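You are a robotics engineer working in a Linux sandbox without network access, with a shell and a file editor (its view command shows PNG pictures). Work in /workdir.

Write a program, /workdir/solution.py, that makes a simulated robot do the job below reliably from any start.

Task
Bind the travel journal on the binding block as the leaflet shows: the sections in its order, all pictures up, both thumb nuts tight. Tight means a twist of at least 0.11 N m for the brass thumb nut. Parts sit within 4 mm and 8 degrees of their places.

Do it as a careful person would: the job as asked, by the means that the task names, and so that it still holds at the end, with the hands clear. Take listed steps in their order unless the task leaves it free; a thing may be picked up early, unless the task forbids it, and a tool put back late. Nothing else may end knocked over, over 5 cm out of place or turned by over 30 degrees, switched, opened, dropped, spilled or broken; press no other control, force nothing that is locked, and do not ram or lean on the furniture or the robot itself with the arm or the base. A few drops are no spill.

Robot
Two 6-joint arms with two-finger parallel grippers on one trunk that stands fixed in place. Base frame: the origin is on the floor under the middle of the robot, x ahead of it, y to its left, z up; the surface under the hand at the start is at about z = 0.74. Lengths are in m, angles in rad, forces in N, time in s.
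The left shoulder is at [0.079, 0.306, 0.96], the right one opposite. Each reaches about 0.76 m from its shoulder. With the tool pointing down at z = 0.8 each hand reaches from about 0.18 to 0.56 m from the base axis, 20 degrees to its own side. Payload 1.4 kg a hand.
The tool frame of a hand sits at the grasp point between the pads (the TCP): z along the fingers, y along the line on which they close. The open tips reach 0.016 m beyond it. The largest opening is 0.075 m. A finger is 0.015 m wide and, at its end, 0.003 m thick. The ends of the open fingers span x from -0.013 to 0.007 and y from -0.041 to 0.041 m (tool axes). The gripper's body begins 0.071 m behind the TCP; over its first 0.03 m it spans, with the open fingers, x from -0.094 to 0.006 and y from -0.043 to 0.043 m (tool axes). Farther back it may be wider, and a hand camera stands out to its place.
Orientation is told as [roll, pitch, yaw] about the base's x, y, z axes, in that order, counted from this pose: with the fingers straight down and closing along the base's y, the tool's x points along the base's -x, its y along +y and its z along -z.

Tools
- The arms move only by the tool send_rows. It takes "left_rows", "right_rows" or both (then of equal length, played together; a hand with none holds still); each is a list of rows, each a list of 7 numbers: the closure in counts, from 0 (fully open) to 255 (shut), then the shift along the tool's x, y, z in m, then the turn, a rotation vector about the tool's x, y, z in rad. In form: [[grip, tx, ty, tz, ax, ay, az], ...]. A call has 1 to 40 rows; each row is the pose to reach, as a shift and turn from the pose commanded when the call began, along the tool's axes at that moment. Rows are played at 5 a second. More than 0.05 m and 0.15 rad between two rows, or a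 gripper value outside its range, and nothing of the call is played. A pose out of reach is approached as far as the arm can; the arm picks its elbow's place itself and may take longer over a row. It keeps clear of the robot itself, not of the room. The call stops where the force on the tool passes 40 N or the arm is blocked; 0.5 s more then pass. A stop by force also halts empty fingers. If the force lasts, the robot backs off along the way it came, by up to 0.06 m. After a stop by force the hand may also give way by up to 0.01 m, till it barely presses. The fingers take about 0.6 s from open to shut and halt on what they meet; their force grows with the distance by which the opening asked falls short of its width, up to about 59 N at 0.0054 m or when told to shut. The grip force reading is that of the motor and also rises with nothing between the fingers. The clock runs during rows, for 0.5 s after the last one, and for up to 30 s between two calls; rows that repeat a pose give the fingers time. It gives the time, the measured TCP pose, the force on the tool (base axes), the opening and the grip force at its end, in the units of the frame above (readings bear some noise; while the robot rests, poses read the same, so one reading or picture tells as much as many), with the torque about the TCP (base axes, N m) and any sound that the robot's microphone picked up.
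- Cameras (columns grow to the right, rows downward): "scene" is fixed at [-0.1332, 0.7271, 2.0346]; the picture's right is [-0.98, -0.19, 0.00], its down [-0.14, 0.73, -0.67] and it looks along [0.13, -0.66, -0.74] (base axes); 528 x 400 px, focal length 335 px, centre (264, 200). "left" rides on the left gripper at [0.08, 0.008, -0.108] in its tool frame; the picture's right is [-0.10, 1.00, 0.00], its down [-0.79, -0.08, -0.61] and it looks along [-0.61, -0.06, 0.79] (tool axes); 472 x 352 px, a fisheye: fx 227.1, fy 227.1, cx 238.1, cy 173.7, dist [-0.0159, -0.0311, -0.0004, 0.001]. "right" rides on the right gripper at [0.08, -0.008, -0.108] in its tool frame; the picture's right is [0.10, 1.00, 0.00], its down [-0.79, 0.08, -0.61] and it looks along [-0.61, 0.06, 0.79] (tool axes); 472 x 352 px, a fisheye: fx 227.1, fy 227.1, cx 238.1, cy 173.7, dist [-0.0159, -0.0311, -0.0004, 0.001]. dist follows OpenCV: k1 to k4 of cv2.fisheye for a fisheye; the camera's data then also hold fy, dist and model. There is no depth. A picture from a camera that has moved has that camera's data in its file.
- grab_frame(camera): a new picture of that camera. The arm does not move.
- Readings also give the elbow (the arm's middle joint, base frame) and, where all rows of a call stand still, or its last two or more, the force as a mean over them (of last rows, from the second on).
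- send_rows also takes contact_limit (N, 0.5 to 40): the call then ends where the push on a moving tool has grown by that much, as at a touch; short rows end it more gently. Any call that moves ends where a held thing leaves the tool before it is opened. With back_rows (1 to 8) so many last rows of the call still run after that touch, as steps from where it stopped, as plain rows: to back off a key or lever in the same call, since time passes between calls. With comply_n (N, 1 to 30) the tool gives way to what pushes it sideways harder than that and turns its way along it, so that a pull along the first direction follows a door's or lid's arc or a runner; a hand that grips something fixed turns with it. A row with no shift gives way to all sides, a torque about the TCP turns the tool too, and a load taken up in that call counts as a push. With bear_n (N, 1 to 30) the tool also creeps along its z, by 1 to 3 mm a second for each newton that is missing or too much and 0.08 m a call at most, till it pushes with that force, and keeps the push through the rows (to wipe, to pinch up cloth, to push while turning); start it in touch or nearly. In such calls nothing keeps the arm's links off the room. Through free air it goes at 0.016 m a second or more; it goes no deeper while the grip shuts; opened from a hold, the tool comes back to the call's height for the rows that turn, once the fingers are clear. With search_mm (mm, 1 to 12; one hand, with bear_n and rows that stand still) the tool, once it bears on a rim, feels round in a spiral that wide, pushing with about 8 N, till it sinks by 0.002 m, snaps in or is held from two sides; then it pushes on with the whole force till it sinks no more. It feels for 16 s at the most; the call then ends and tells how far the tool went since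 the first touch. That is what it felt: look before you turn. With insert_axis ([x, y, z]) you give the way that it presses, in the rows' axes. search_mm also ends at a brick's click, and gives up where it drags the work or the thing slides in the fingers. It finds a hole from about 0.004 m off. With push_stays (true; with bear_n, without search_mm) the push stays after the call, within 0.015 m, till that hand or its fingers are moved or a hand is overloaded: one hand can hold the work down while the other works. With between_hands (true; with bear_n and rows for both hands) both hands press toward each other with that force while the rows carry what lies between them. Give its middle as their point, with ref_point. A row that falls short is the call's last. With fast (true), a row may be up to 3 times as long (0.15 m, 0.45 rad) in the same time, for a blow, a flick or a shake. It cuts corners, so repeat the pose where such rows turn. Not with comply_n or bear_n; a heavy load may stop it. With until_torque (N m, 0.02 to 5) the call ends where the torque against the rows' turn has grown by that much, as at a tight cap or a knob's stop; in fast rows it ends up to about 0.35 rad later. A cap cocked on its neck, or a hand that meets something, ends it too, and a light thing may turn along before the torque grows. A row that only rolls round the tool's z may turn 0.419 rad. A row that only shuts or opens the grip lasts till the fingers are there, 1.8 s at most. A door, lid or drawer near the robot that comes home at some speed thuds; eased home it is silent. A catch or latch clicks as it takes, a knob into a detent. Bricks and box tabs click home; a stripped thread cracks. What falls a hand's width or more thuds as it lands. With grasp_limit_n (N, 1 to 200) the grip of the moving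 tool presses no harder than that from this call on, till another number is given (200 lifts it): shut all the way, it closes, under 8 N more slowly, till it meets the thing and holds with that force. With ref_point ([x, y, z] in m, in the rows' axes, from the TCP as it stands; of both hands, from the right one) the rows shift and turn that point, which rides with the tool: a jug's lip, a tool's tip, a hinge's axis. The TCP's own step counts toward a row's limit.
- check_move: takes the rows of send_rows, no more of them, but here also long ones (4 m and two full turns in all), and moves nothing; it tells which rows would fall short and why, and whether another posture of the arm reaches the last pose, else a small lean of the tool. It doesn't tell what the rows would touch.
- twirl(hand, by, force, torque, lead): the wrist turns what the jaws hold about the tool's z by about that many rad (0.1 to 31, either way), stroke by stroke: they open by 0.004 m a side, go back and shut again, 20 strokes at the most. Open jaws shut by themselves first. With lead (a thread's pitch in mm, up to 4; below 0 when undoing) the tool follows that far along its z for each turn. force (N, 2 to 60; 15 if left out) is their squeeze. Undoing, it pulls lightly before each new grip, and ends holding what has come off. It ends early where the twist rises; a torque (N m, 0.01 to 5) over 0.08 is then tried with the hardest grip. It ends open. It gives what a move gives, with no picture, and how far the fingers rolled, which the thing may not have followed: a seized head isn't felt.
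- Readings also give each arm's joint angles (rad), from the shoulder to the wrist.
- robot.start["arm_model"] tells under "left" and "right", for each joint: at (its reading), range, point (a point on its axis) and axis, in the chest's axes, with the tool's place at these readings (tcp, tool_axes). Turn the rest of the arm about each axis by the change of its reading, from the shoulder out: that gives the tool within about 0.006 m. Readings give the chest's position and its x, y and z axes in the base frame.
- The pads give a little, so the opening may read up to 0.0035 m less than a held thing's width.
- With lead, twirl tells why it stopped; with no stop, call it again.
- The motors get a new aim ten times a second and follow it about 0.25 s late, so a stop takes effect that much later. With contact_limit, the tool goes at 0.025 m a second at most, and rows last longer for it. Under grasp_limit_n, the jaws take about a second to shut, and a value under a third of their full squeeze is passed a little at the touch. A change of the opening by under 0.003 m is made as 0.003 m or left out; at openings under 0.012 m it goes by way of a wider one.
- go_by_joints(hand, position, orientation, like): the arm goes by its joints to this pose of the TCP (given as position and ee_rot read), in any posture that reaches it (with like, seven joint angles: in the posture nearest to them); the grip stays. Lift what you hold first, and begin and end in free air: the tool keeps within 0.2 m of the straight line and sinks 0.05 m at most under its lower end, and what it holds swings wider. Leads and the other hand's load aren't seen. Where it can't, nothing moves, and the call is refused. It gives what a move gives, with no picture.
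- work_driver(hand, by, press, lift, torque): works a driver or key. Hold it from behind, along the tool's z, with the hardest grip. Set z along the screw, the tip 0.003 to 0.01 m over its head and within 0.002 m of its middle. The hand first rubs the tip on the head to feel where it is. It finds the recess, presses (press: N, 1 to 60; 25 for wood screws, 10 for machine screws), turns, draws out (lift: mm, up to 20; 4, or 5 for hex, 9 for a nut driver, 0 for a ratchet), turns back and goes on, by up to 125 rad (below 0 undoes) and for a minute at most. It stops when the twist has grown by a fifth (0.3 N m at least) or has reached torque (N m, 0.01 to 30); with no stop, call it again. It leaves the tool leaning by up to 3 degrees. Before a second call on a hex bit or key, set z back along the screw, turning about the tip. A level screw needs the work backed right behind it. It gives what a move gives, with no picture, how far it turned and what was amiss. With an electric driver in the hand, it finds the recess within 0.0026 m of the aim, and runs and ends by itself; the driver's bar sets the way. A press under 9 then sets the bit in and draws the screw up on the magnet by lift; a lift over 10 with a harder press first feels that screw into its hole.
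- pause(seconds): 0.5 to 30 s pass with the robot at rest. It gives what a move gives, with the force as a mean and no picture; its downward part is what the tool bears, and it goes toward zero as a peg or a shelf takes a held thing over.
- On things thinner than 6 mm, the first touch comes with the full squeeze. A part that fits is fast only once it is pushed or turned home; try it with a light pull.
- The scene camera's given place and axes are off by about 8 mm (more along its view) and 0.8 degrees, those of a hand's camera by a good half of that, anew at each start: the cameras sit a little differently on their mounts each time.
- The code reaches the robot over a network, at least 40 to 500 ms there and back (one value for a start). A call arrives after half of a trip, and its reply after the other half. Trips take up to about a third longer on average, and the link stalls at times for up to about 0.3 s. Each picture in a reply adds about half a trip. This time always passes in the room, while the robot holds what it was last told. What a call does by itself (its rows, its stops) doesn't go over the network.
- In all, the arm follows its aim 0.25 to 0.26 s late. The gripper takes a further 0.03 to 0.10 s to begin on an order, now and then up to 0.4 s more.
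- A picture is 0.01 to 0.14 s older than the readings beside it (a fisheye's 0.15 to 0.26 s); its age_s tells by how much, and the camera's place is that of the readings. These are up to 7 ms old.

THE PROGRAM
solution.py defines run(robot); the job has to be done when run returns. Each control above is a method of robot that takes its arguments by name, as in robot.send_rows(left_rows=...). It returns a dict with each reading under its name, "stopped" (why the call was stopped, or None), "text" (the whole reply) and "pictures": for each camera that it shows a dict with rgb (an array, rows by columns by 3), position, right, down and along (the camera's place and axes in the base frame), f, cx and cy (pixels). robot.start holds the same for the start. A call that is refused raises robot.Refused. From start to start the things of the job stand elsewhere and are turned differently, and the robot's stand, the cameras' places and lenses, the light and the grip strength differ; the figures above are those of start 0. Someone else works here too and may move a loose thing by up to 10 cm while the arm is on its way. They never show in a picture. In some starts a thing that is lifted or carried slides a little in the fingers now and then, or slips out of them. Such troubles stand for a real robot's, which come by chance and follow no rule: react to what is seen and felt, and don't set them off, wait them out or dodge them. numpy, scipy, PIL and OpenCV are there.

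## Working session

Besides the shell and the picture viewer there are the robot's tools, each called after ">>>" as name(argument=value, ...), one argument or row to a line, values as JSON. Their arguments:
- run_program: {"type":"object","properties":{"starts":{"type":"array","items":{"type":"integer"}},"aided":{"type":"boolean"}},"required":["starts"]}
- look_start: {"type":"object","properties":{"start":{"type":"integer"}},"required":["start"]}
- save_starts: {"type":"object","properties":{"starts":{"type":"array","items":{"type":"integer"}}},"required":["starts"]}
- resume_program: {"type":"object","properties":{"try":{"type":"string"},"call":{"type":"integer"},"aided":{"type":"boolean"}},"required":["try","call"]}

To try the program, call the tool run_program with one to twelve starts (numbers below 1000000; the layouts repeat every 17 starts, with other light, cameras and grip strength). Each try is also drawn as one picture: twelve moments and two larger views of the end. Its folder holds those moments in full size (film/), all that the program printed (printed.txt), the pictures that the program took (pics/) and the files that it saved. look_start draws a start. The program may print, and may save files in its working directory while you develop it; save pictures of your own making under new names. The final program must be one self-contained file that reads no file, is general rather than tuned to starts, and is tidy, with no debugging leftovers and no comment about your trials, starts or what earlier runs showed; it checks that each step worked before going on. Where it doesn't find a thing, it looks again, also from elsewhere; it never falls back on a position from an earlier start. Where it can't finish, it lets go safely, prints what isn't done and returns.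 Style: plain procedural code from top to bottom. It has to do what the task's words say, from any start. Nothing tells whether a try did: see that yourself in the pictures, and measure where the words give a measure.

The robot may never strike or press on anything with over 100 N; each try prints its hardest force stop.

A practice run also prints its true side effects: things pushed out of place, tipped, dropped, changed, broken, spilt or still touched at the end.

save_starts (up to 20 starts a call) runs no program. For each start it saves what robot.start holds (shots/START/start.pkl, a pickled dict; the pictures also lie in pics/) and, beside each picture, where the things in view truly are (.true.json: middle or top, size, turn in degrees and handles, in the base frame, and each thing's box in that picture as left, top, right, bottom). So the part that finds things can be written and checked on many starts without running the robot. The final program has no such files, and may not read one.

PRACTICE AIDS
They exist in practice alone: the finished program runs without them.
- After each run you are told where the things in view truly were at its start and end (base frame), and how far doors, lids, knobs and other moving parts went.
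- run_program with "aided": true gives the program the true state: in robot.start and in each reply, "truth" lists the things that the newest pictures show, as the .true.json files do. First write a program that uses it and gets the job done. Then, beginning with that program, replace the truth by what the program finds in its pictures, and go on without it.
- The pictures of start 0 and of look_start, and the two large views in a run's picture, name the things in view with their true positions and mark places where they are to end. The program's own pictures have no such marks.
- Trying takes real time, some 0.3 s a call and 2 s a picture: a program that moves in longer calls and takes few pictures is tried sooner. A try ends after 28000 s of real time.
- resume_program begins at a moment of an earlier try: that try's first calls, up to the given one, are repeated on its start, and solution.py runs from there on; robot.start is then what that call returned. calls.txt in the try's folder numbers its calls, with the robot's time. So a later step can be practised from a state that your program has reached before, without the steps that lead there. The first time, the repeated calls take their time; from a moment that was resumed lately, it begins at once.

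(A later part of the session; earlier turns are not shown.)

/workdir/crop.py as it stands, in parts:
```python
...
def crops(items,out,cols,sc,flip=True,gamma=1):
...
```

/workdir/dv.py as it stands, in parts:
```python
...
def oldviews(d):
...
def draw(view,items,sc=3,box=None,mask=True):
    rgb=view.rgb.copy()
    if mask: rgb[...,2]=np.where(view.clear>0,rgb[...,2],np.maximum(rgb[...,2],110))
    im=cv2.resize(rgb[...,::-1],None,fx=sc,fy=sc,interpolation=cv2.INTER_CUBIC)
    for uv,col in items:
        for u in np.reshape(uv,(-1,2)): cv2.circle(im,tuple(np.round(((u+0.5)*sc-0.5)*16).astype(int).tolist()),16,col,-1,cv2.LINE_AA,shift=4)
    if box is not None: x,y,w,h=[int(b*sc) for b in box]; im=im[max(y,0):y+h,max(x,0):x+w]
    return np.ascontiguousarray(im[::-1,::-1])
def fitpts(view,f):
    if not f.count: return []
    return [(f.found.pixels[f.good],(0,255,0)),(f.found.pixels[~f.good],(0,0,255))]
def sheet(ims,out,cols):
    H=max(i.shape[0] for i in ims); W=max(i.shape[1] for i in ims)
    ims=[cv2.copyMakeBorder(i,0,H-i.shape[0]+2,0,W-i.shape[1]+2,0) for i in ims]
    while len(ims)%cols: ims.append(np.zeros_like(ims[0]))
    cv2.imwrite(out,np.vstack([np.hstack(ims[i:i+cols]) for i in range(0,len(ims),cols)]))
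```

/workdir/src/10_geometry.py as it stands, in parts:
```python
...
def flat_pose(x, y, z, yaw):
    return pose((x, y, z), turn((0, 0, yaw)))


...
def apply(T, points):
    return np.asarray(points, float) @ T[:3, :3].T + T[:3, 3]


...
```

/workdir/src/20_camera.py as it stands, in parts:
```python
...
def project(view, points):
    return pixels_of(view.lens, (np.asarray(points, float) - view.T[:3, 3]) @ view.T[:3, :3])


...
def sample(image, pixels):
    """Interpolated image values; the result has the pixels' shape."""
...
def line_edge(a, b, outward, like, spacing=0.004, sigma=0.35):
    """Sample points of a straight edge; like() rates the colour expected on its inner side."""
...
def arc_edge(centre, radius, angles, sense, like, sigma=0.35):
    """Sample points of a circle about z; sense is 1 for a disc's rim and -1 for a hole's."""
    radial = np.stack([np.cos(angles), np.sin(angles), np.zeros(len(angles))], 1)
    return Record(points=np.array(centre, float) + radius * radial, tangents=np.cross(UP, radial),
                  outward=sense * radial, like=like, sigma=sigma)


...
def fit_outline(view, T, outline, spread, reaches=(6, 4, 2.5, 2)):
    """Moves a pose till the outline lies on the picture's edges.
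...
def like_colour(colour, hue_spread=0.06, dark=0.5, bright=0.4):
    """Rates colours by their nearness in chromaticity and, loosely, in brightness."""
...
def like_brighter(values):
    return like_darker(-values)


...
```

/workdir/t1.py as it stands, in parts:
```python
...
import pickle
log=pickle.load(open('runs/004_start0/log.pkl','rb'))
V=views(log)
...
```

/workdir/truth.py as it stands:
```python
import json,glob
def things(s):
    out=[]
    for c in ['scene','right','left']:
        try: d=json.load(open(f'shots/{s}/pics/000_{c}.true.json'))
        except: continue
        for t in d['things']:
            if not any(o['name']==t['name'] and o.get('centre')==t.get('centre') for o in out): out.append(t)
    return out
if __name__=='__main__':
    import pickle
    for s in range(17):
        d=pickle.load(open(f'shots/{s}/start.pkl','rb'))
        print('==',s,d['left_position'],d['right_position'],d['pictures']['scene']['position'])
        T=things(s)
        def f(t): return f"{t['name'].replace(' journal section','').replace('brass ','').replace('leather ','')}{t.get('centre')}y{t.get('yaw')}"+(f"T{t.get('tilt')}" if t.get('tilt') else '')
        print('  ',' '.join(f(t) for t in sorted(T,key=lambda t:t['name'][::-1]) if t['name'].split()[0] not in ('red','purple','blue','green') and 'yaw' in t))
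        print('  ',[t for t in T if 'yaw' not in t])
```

```bash
cd /workdir; cat mont.py crop.py; cat > t9.py <<'E'
from dv import *
V=oldviews('004_start0')
for i,v in enumerate(V): print(i,v.hand,v.tool[:3,3].round(3),np.degrees(Rotation.from_matrix(v.tool[:3,:3]@TOOL_DOWN).as_euler('xyz')).round(0),v.opening)
ims=[]
for i,v in enumerate(V):
    im=np.ascontiguousarray(v.rgb[::-1,::-1,::-1]); im=cv2.resize(im,None,fx=0.66,fy=0.66,interpolation=cv2.INTER_AREA); cv2.putText(im,str(i),(3,20),0,0.7,(255,255,255),2); ims.append(im)
sheet(ims,'v/a.png',6)
E
python3 t9.py; ls runs/002_start0 runs/002_start0/pics runs/003_start11
```

```text
import cv2,sys,numpy as np
def mont(fs,out,cols=2,sc=1.6,flip=True):
    ims=[]
    for f in fs:
        im=cv2.imread(f)
        if flip: im=np.ascontiguousarray(im[::-1,::-1])
        im=cv2.resize(im,None,fx=sc,fy=sc,interpolation=cv2.INTER_CUBIC)
        cv2.putText(im,'/'.join(f.split('/')[-3::2]),(5,18),0,0.55,(0,255,255),2)
        ims.append(im)
    h=max(i.shape[0] for i in ims); w=max(i.shape[1] for i in ims)
    ims=[cv2.copyMakeBorder(i,0,h-i.shape[0],0,w-i.shape[1],0) for i in ims]
    while len(ims)%cols: ims.append(np.zeros_like(ims[0]))
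    cv2.imwrite(out,np.vstack([np.hstack(ims[i:i+cols]) for i in range(0,len(ims),cols)]))
if __name__=='__main__':
    mont(sys.argv[4:],sys.argv[1],int(sys.argv[2]),float(sys.argv[3]))
import cv2,numpy as np
def crops(items,out,cols,sc,flip=True,gamma=1):
    ims=[]
    for im,(x,y,w,h) in items:
        if isinstance(im,str): im=cv2.imread(im)
        else: im=im[...,::-1]
        im=im[y:y+h,x:x+w]
        if flip: im=im[::-1,::-1]
        im=(255*(im/255.)**gamma).astype(np.uint8)
        ims.append(cv2.resize(im,None,fx=sc,fy=sc,interpolation=cv2.INTER_CUBIC))
    H=max(i.shape[0] for i in ims); W=max(i.shape[1] for i in ims)
    ims=[cv2.copyMakeBorder(i,0,H-i.shape[0]+2,0,W-i.shape[1]+2,0) for i in ims]
    while len(ims)%cols: ims.append(np.zeros_like(ims[0]))
    cv2.imwrite(out,np.vstack([np.hstack(ims[i:i+cols]) for i in range(0,len(ims),cols)]))
0 right [ 0.45 -0.25  0.9 ] [ 0. -0.  1.] 0.0751
1 right [ 0.5  -0.25  0.85] [ 0. -0.  0.] 0.0751
2 right [ 0.4  -0.25  0.81] [-0.  1.  0.] 0.0751
3 right [ 0.44 -0.26  0.81] [ 1.  0. 89.] 0.0751
4 right [ 0.53 -0.26  0.83] [-1. -0. 90.] 0.0751
5 right [ 0.53 -0.26  0.83] [ 0. -1.  1.] 0.0751
6 right [ 0.53 -0.26  0.81] [ -2.   0. -89.] 0.0751
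7 right [ 0.44 -0.26  0.81] [ -1.   0. -89.] 0.0751
8 right [ 0.35 -0.26  0.82] [ -1.   0. -90.] 0.0751
9 right [ 0.35 -0.26  0.87] [ -1.   0. -90.] 0.0751
10 right [ 0.44 -0.2   0.87] [ 23.   0. -89.] 0.0751
11 right [ 0.44 -0.26  0.86] [  0.  22. -90.] 0.0751
12 right [ 0.44 -0.26  0.86] [ -0. -22. -90.] 0.0751
13 right [ 0.44 -0.26  0.86] [  0.  -1. -46.] 0.0751
14 right [ 0.59 -0.26  0.87] [ -1. -23.  -1.] 0.0751
15 right [ 0.45 -0.1   0.86] [-0.  0. 23.] 0.0751
16 right [ 0.45 -0.05  0.84] [-1. -1. 89.] 0.0751
17 right [ 0.45 -0.    0.82] [  0. -15.  35.] 0.0751
18 right [ 0.51 -0.39  0.85] [ 0. -1. -1.] 0.0751
19 right [ 0.5  -0.39  0.8 ] [ 0. -1. -0.] 0.0751
20 right [ 0.53 -0.45  0.77] [  0. -15.  -1.] 0.0751
21 right [ 0.53 -0.45  0.77] [  0. -30.  -0.] 0.0751
22 right [ 0.55 -0.39  0.79] [  1. -33.   1.] 0.0751
23 right [ 0.63 -0.19  0.85] [  0. -30.  12.] 0.0751
24 right [ 0.66 -0.17  0.82] [  0. -40.  12.] 0.0751
25 left [0.45 0.2  0.9 ] [-0. -0. -1.] 0.0751
26 left [0.53 0.08 0.85] [ -1. -17. -16.] 0.0751
27 left [0.56 0.07 0.82] [  0. -23. -28.] 0.0751
28 left [0.52 0.05 0.81] [ 16.   0. -89.] 0.0751
runs/002_start0:
calls.txt
film
film.png
pics
printed.txt
solution.py

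runs/002_start0/pics:
000_left.json
000_left.png
000_right.json
000_right.png
000_scene.json
000_scene.png
002_right.json
002_right.png
004_right.json
004_right.png
007_right.json
007_right.png
009_right.json
009_right.png
011_right.json
011_right.png
014_right.json
014_right.png
016_right.json
016_right.png
018_right.json
018_right.png
021_right.json
021_right.png
023_right.json
023_right.png
026_right.json
026_right.png

runs/003_start11:
pics
```

View /workdir/v/a.png

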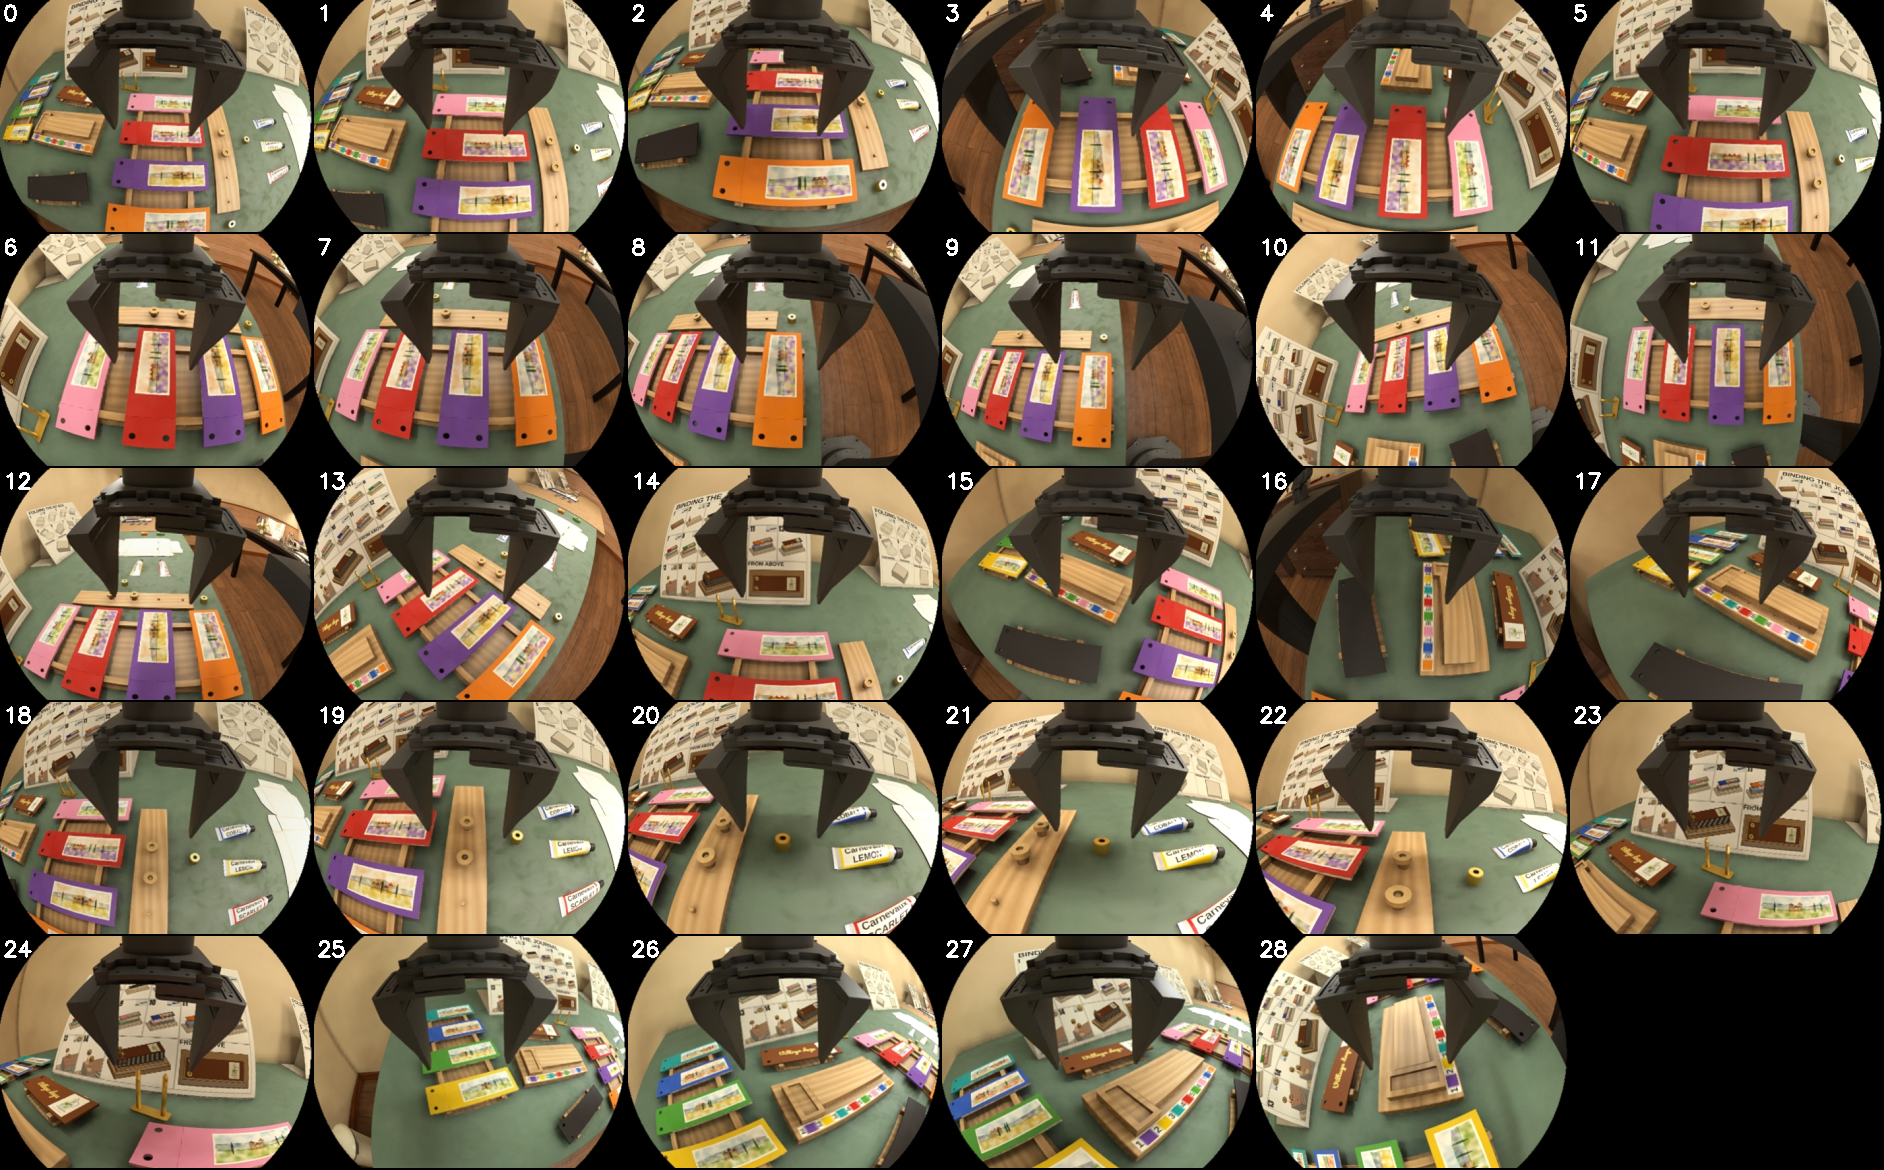

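```bash
cd /workdir; python3 mont.py v/a.png 4 1.0 runs/002_start0/pics/0{02,04,07,09,11,14,16,18,21,23,26}_right.png; cat > t9.py <<'E'
from dv import *
from crop import crops
V=oldviews('004_start0')
crops([(V[28].rgb,(120,60,200,200)),(V[27].rgb,(20,10,220,200)),(V[24].rgb,(170,40,140,140)),(V[22].rgb,(110,0,200,160))],'v/b.png',2,4)
E
python3 t9.py
```

```text
(no output)
```

View /workdir/v/a.png

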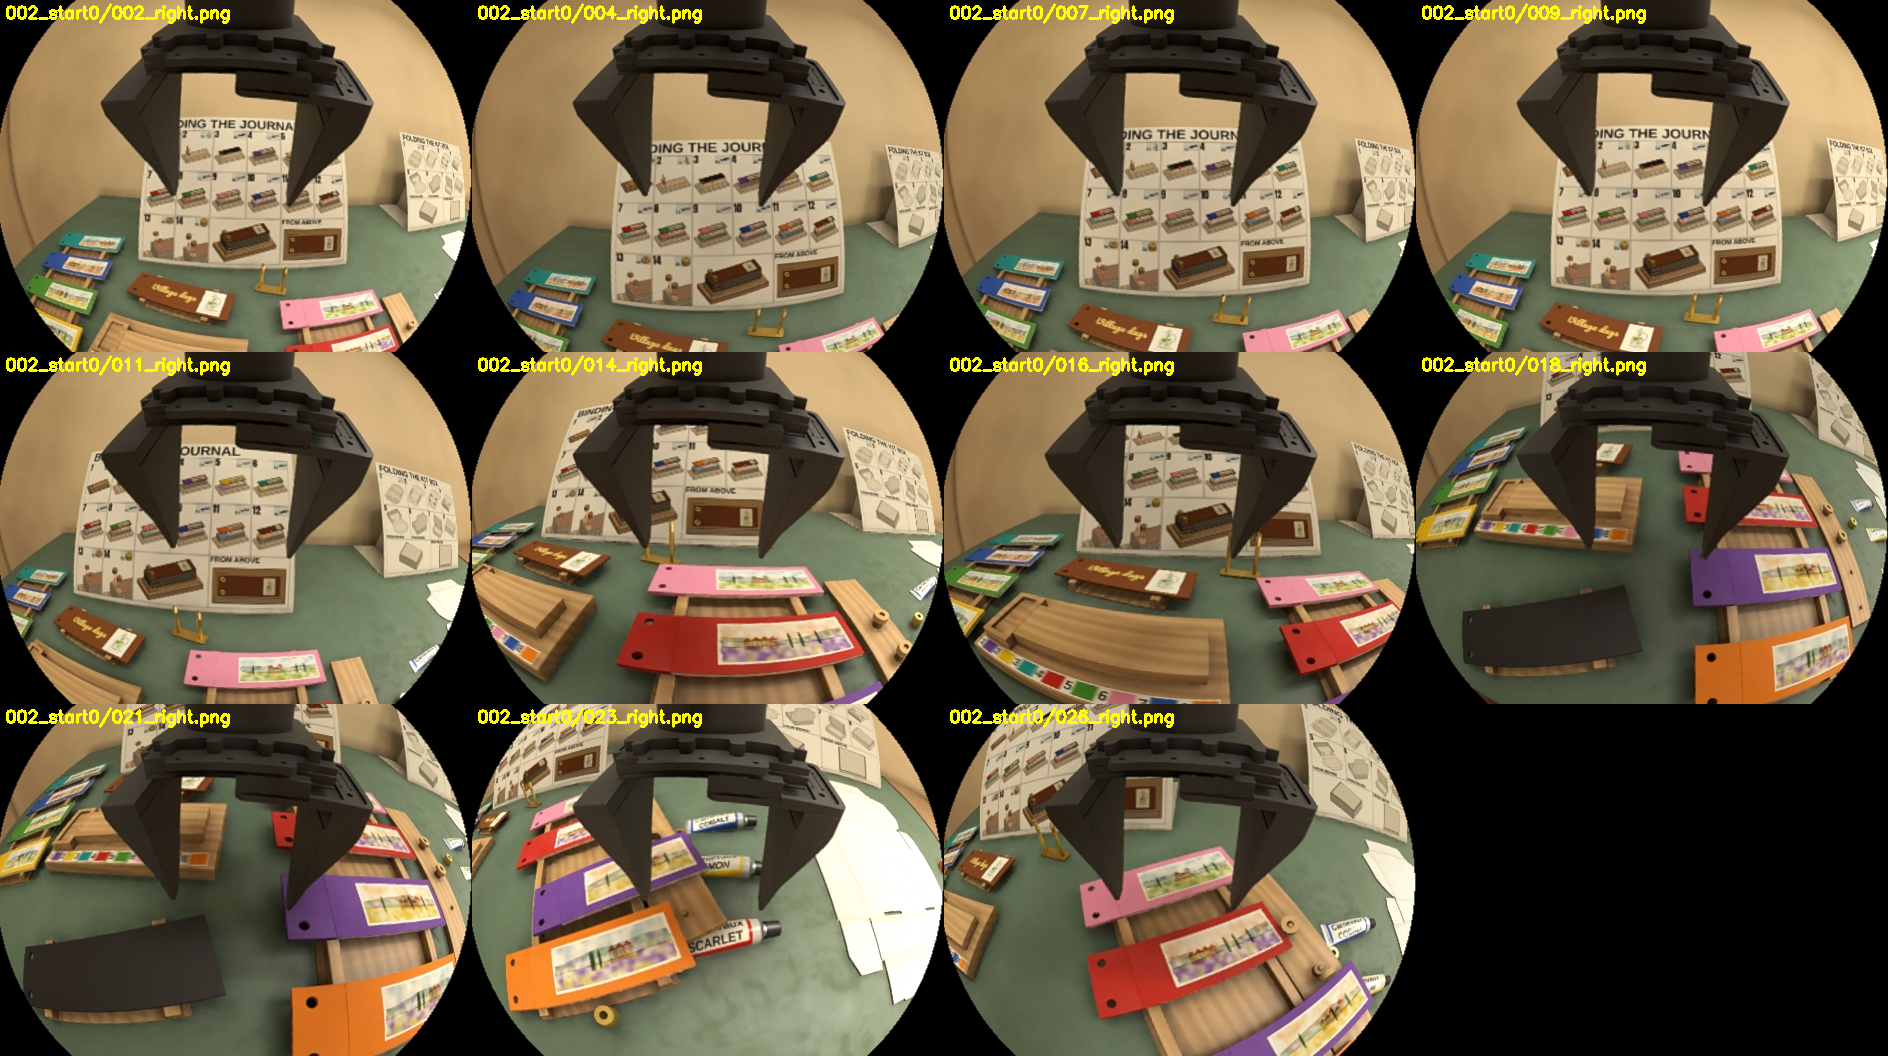

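View /workdir/v/b.png

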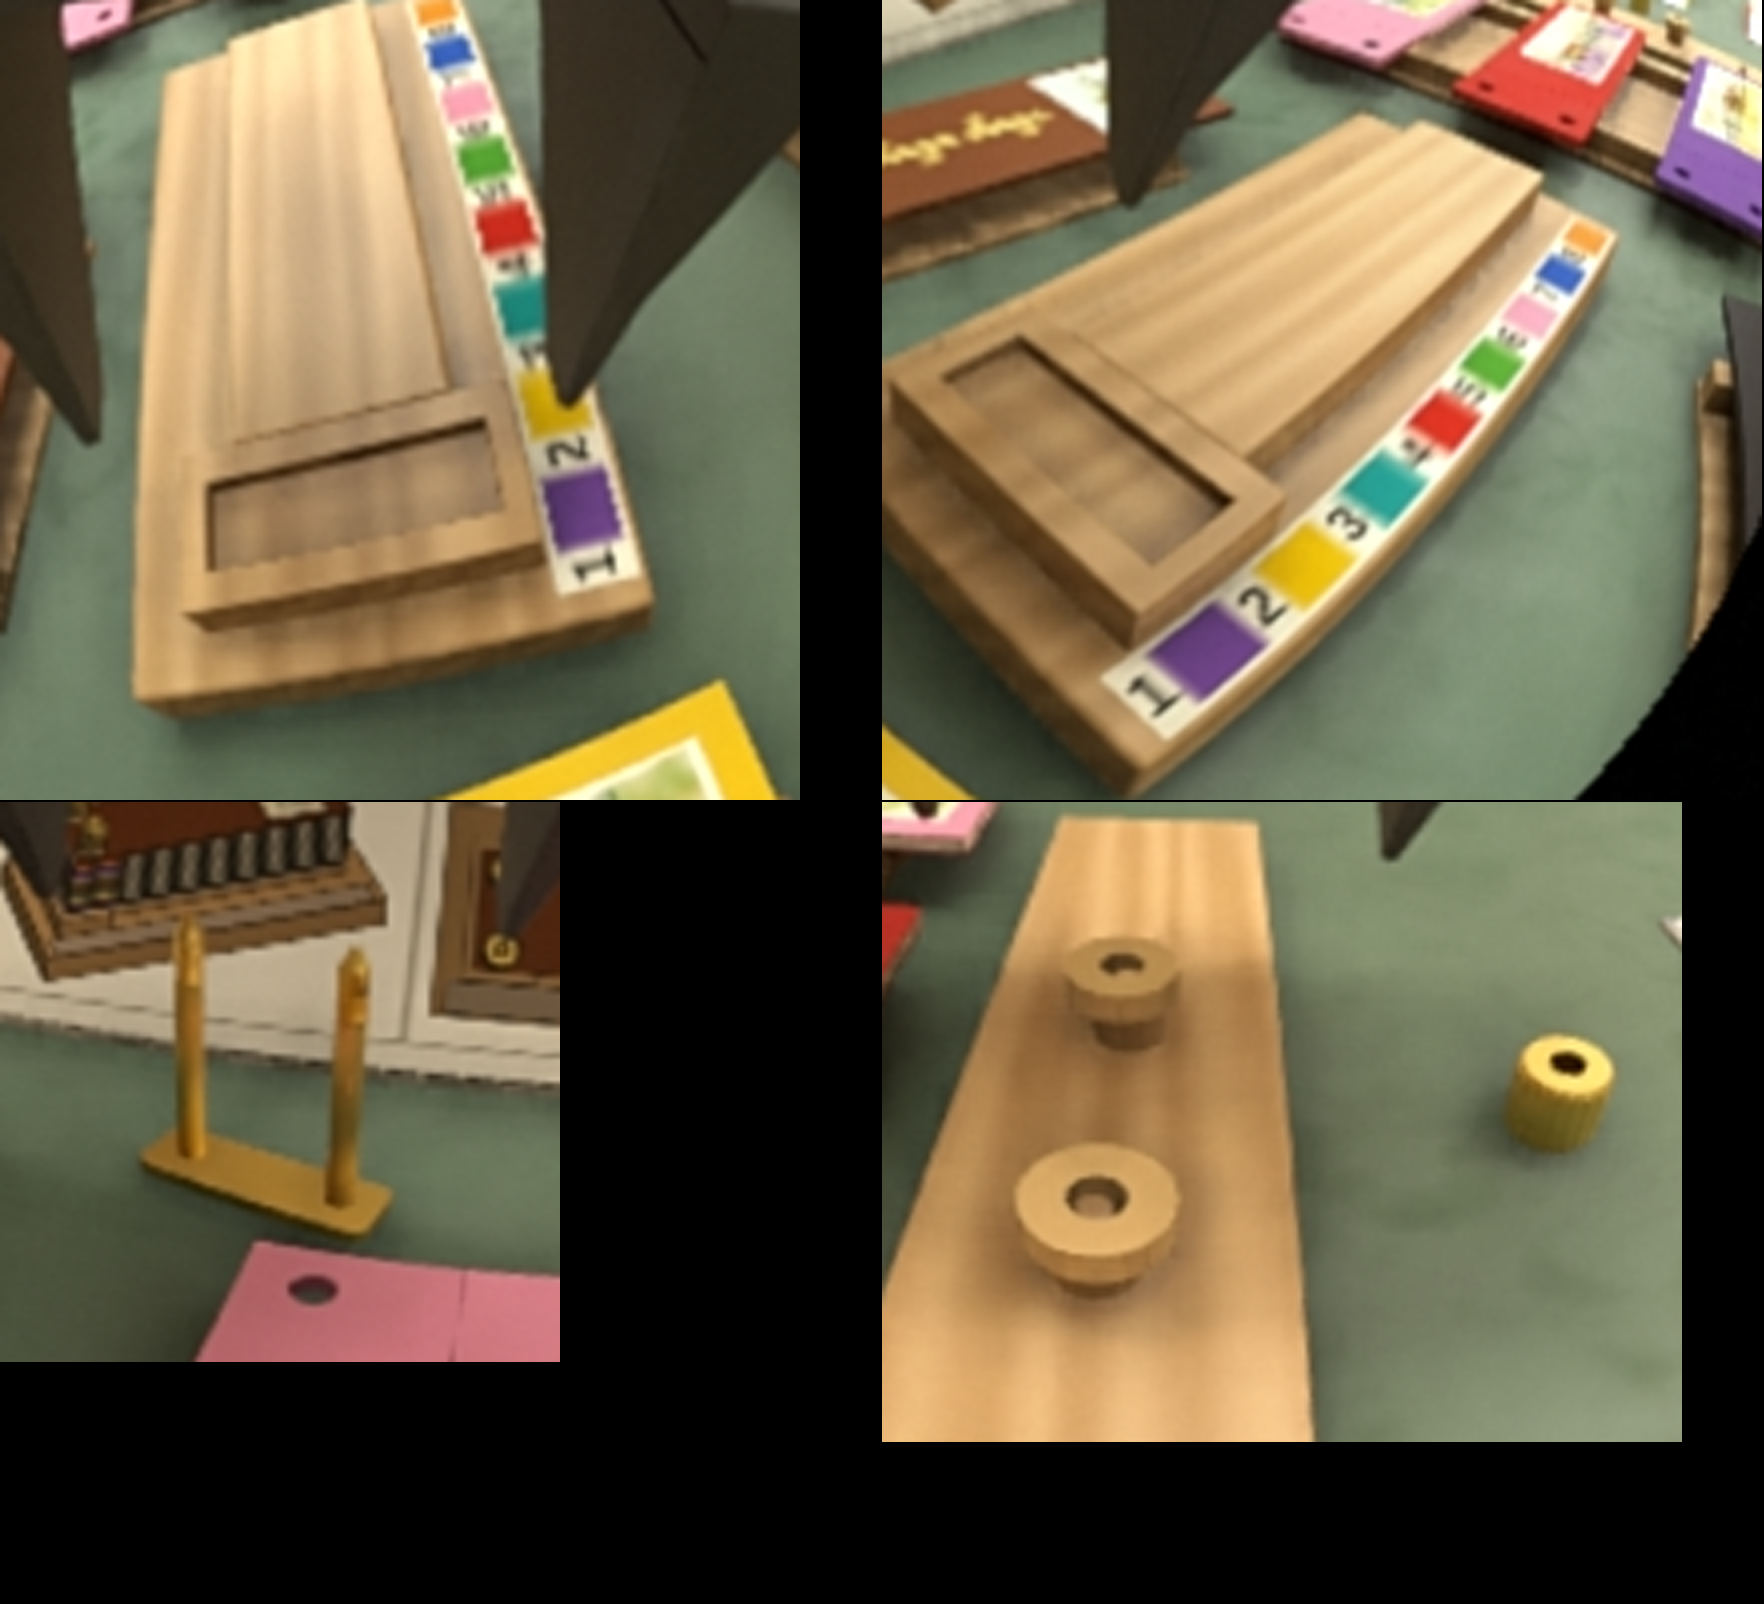

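```bash
cd /workdir; cat > t10.py <<'E'
from dv import *
from truth import things
def plate_outline(kind,c):
    like=like_colour(c); white=lambda v: like_brighter(v)
    th=0.0038
    def outline(eye):
        E=[]
        for s in (1,-1):
            near=eye[1]*s>0.028+0.002
            if near:
                E.append(line_edge((-.083,s*.028,-th),(-.052,s*.028,-th),(0,s,0),like,sigma=0.8))
                E.append(line_edge((-.047,s*.028,0),(.083,s*.028,0),(0,s,0),like,sigma=0.8))
            else: E.append(line_edge((-.083,s*.028,0),(.083,s*.028,0),(0,s,0),like))
            near=eye[0]*s>0.085+0.002
            E.append(line_edge((s*.085,-.026,-th*(near and s<0)),(s*.085,.026,-th*(near and s<0)),(s,0,0),like,sigma=0.8 if near else 0.35))
            E.append(arc_edge((-.073,s*.018,0),.0035,np.arange(8)*np.pi/4,-1,like,0.5))
        if kind=='section':
            for s in (1,-1): E.append(line_edge((-.02,s*.02,0),(.0765,s*.02,0),(0,-s,0),like))
            E.append(line_edge((-.022,-.018,0),(-.022,.018,0),(1,0,0),like)); E.append(line_edge((.0785,-.018,0),(.0785,.018,0),(-1,0,0),like))
        return E
    return outline
if __name__=='__main__':
  out={}
  for d,s in (('004_start0',0),('005_start1',1),('005_start4',4),('005_start6',6),('005_start11',11)):
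    V=oldviews(d); T={t['name'].split()[0]:t for t in things(s) if 'section' in t['name']}
    obs=[]; ims=[]
    for i,v in enumerate(V):
        if v.tool[2,3]>1.1: continue
        fits={}
        for n,t in T.items():
            P=flat_pose(*t['centre'][:2],0.758,np.radians(t['yaw']))
            if np.linalg.norm(P[:3,3]-v.T[:3,3])>0.33: continue
            c=np.median(sample(v.image,project(v,apply(P,[(u,w,0) for u in np.linspace(-.065,-.04,5) for w in np.linspace(-.01,.01,5)]))),0)
            ref=pickle.load(open('rect.pkl','rb'))[n][100:160,100:200].mean((0,1)) if 'REF' not in globals() else REF[n]
            if 'REF' not in globals(): REF={k:a[100:160,100:200].mean((0,1)) for k,a in pickle.load(open('rect.pkl','rb')).items()}
            if like_colour(REF[n],0.08)(c)<0.3: c=REF[n]
            f=fit_outline(v,P,plate_outline('section',c),[.01,.01,.01,.05,.05,.05],(20,14,10,6,4,2,2))
            if f.support>0.75 and f.seen>0.55: fits[n]=f; obs.append((i,n,f.T,f.info,f.found,f.good))
        print(d,i,v.hand,{n:(round(f.support,2),round(f.seen,2)) for n,f in fits.items()}) if d=='004_start0' and i<6 else 0
        if len(ims)<4 and fits: ims.append(draw(v,sum([fitpts(v,f) for f in fits.values()],[]),2))
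    for v in V: v.image=None; v.clear=None; v.reply=None; v.rgb=None
    out[d]=(V,obs,T); print(d,len(obs))
    if d=='004_start0': sheet(ims,'v/a.png',2)
  pickle.dump(out,open('obs.pkl','wb'))
E
time python3 t10.py
```

```text
004_start0 0 right {'purple': (np.float64(1.0), 1.0), 'red': (np.float64(0.87), 0.89), 'orange': (np.float64(1.0), 0.63)}
004_start0 1 right {'purple': (np.float64(1.0), 1.0), 'red': (np.float64(0.86), 0.93), 'pink': (np.float64(0.87), 0.7)}
004_start0 2 right {'purple': (np.float64(0.85), 0.71), 'red': (np.float64(0.84), 0.61), 'orange': (np.float64(1.0), 1.0)}
004_start0 3 right {'purple': (np.float64(0.98), 1.0), 'red': (np.float64(0.85), 0.74), 'pink': (np.float64(0.96), 1.0), 'orange': (np.float64(0.94), 0.75)}
004_start0 4 right {'purple': (np.float64(0.99), 0.83), 'red': (np.float64(1.0), 1.0), 'pink': (np.float64(0.97), 0.8), 'orange': (np.float64(0.85), 1.0)}
004_start0 5 right {'purple': (np.float64(1.0), 0.62), 'red': (np.float64(0.9), 0.99), 'pink': (np.float64(0.93), 0.56)}
004_start0 67
005_start1 left [ 0.26  1.05 -1.24 -3.72 -6.23 -0.98] 0.99
005_start1 right [ 2.43 -1.52  2.65 -5.46 -7.71  0.86] 1.0
005_start1 82
005_start4 left [-6.33 -1.97 12.05 -7.44  3.01  2.56] 1.0
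005_start4 right [ 1.68 -2.08  0.76 -0.62 -5.2   3.01] 1.0
005_start4 47
005_start6 left [-1.04  2.08  4.24 -4.92  6.05 -4.16] 1.0
005_start6 right [ 2.72  2.   -8.28 -8.27  1.28  1.55] 0.99
005_start6 76
005_start11 left [ 0.89 -0.02 -8.8  -5.26 -4.39  4.14] 0.98
005_start11 right [-5.68  1.39 -1.66  1.2   3.72 -1.46] 0.99
005_start11 70
real	0m11.558s
user	0m11.436s
sys	0m0.176s
```

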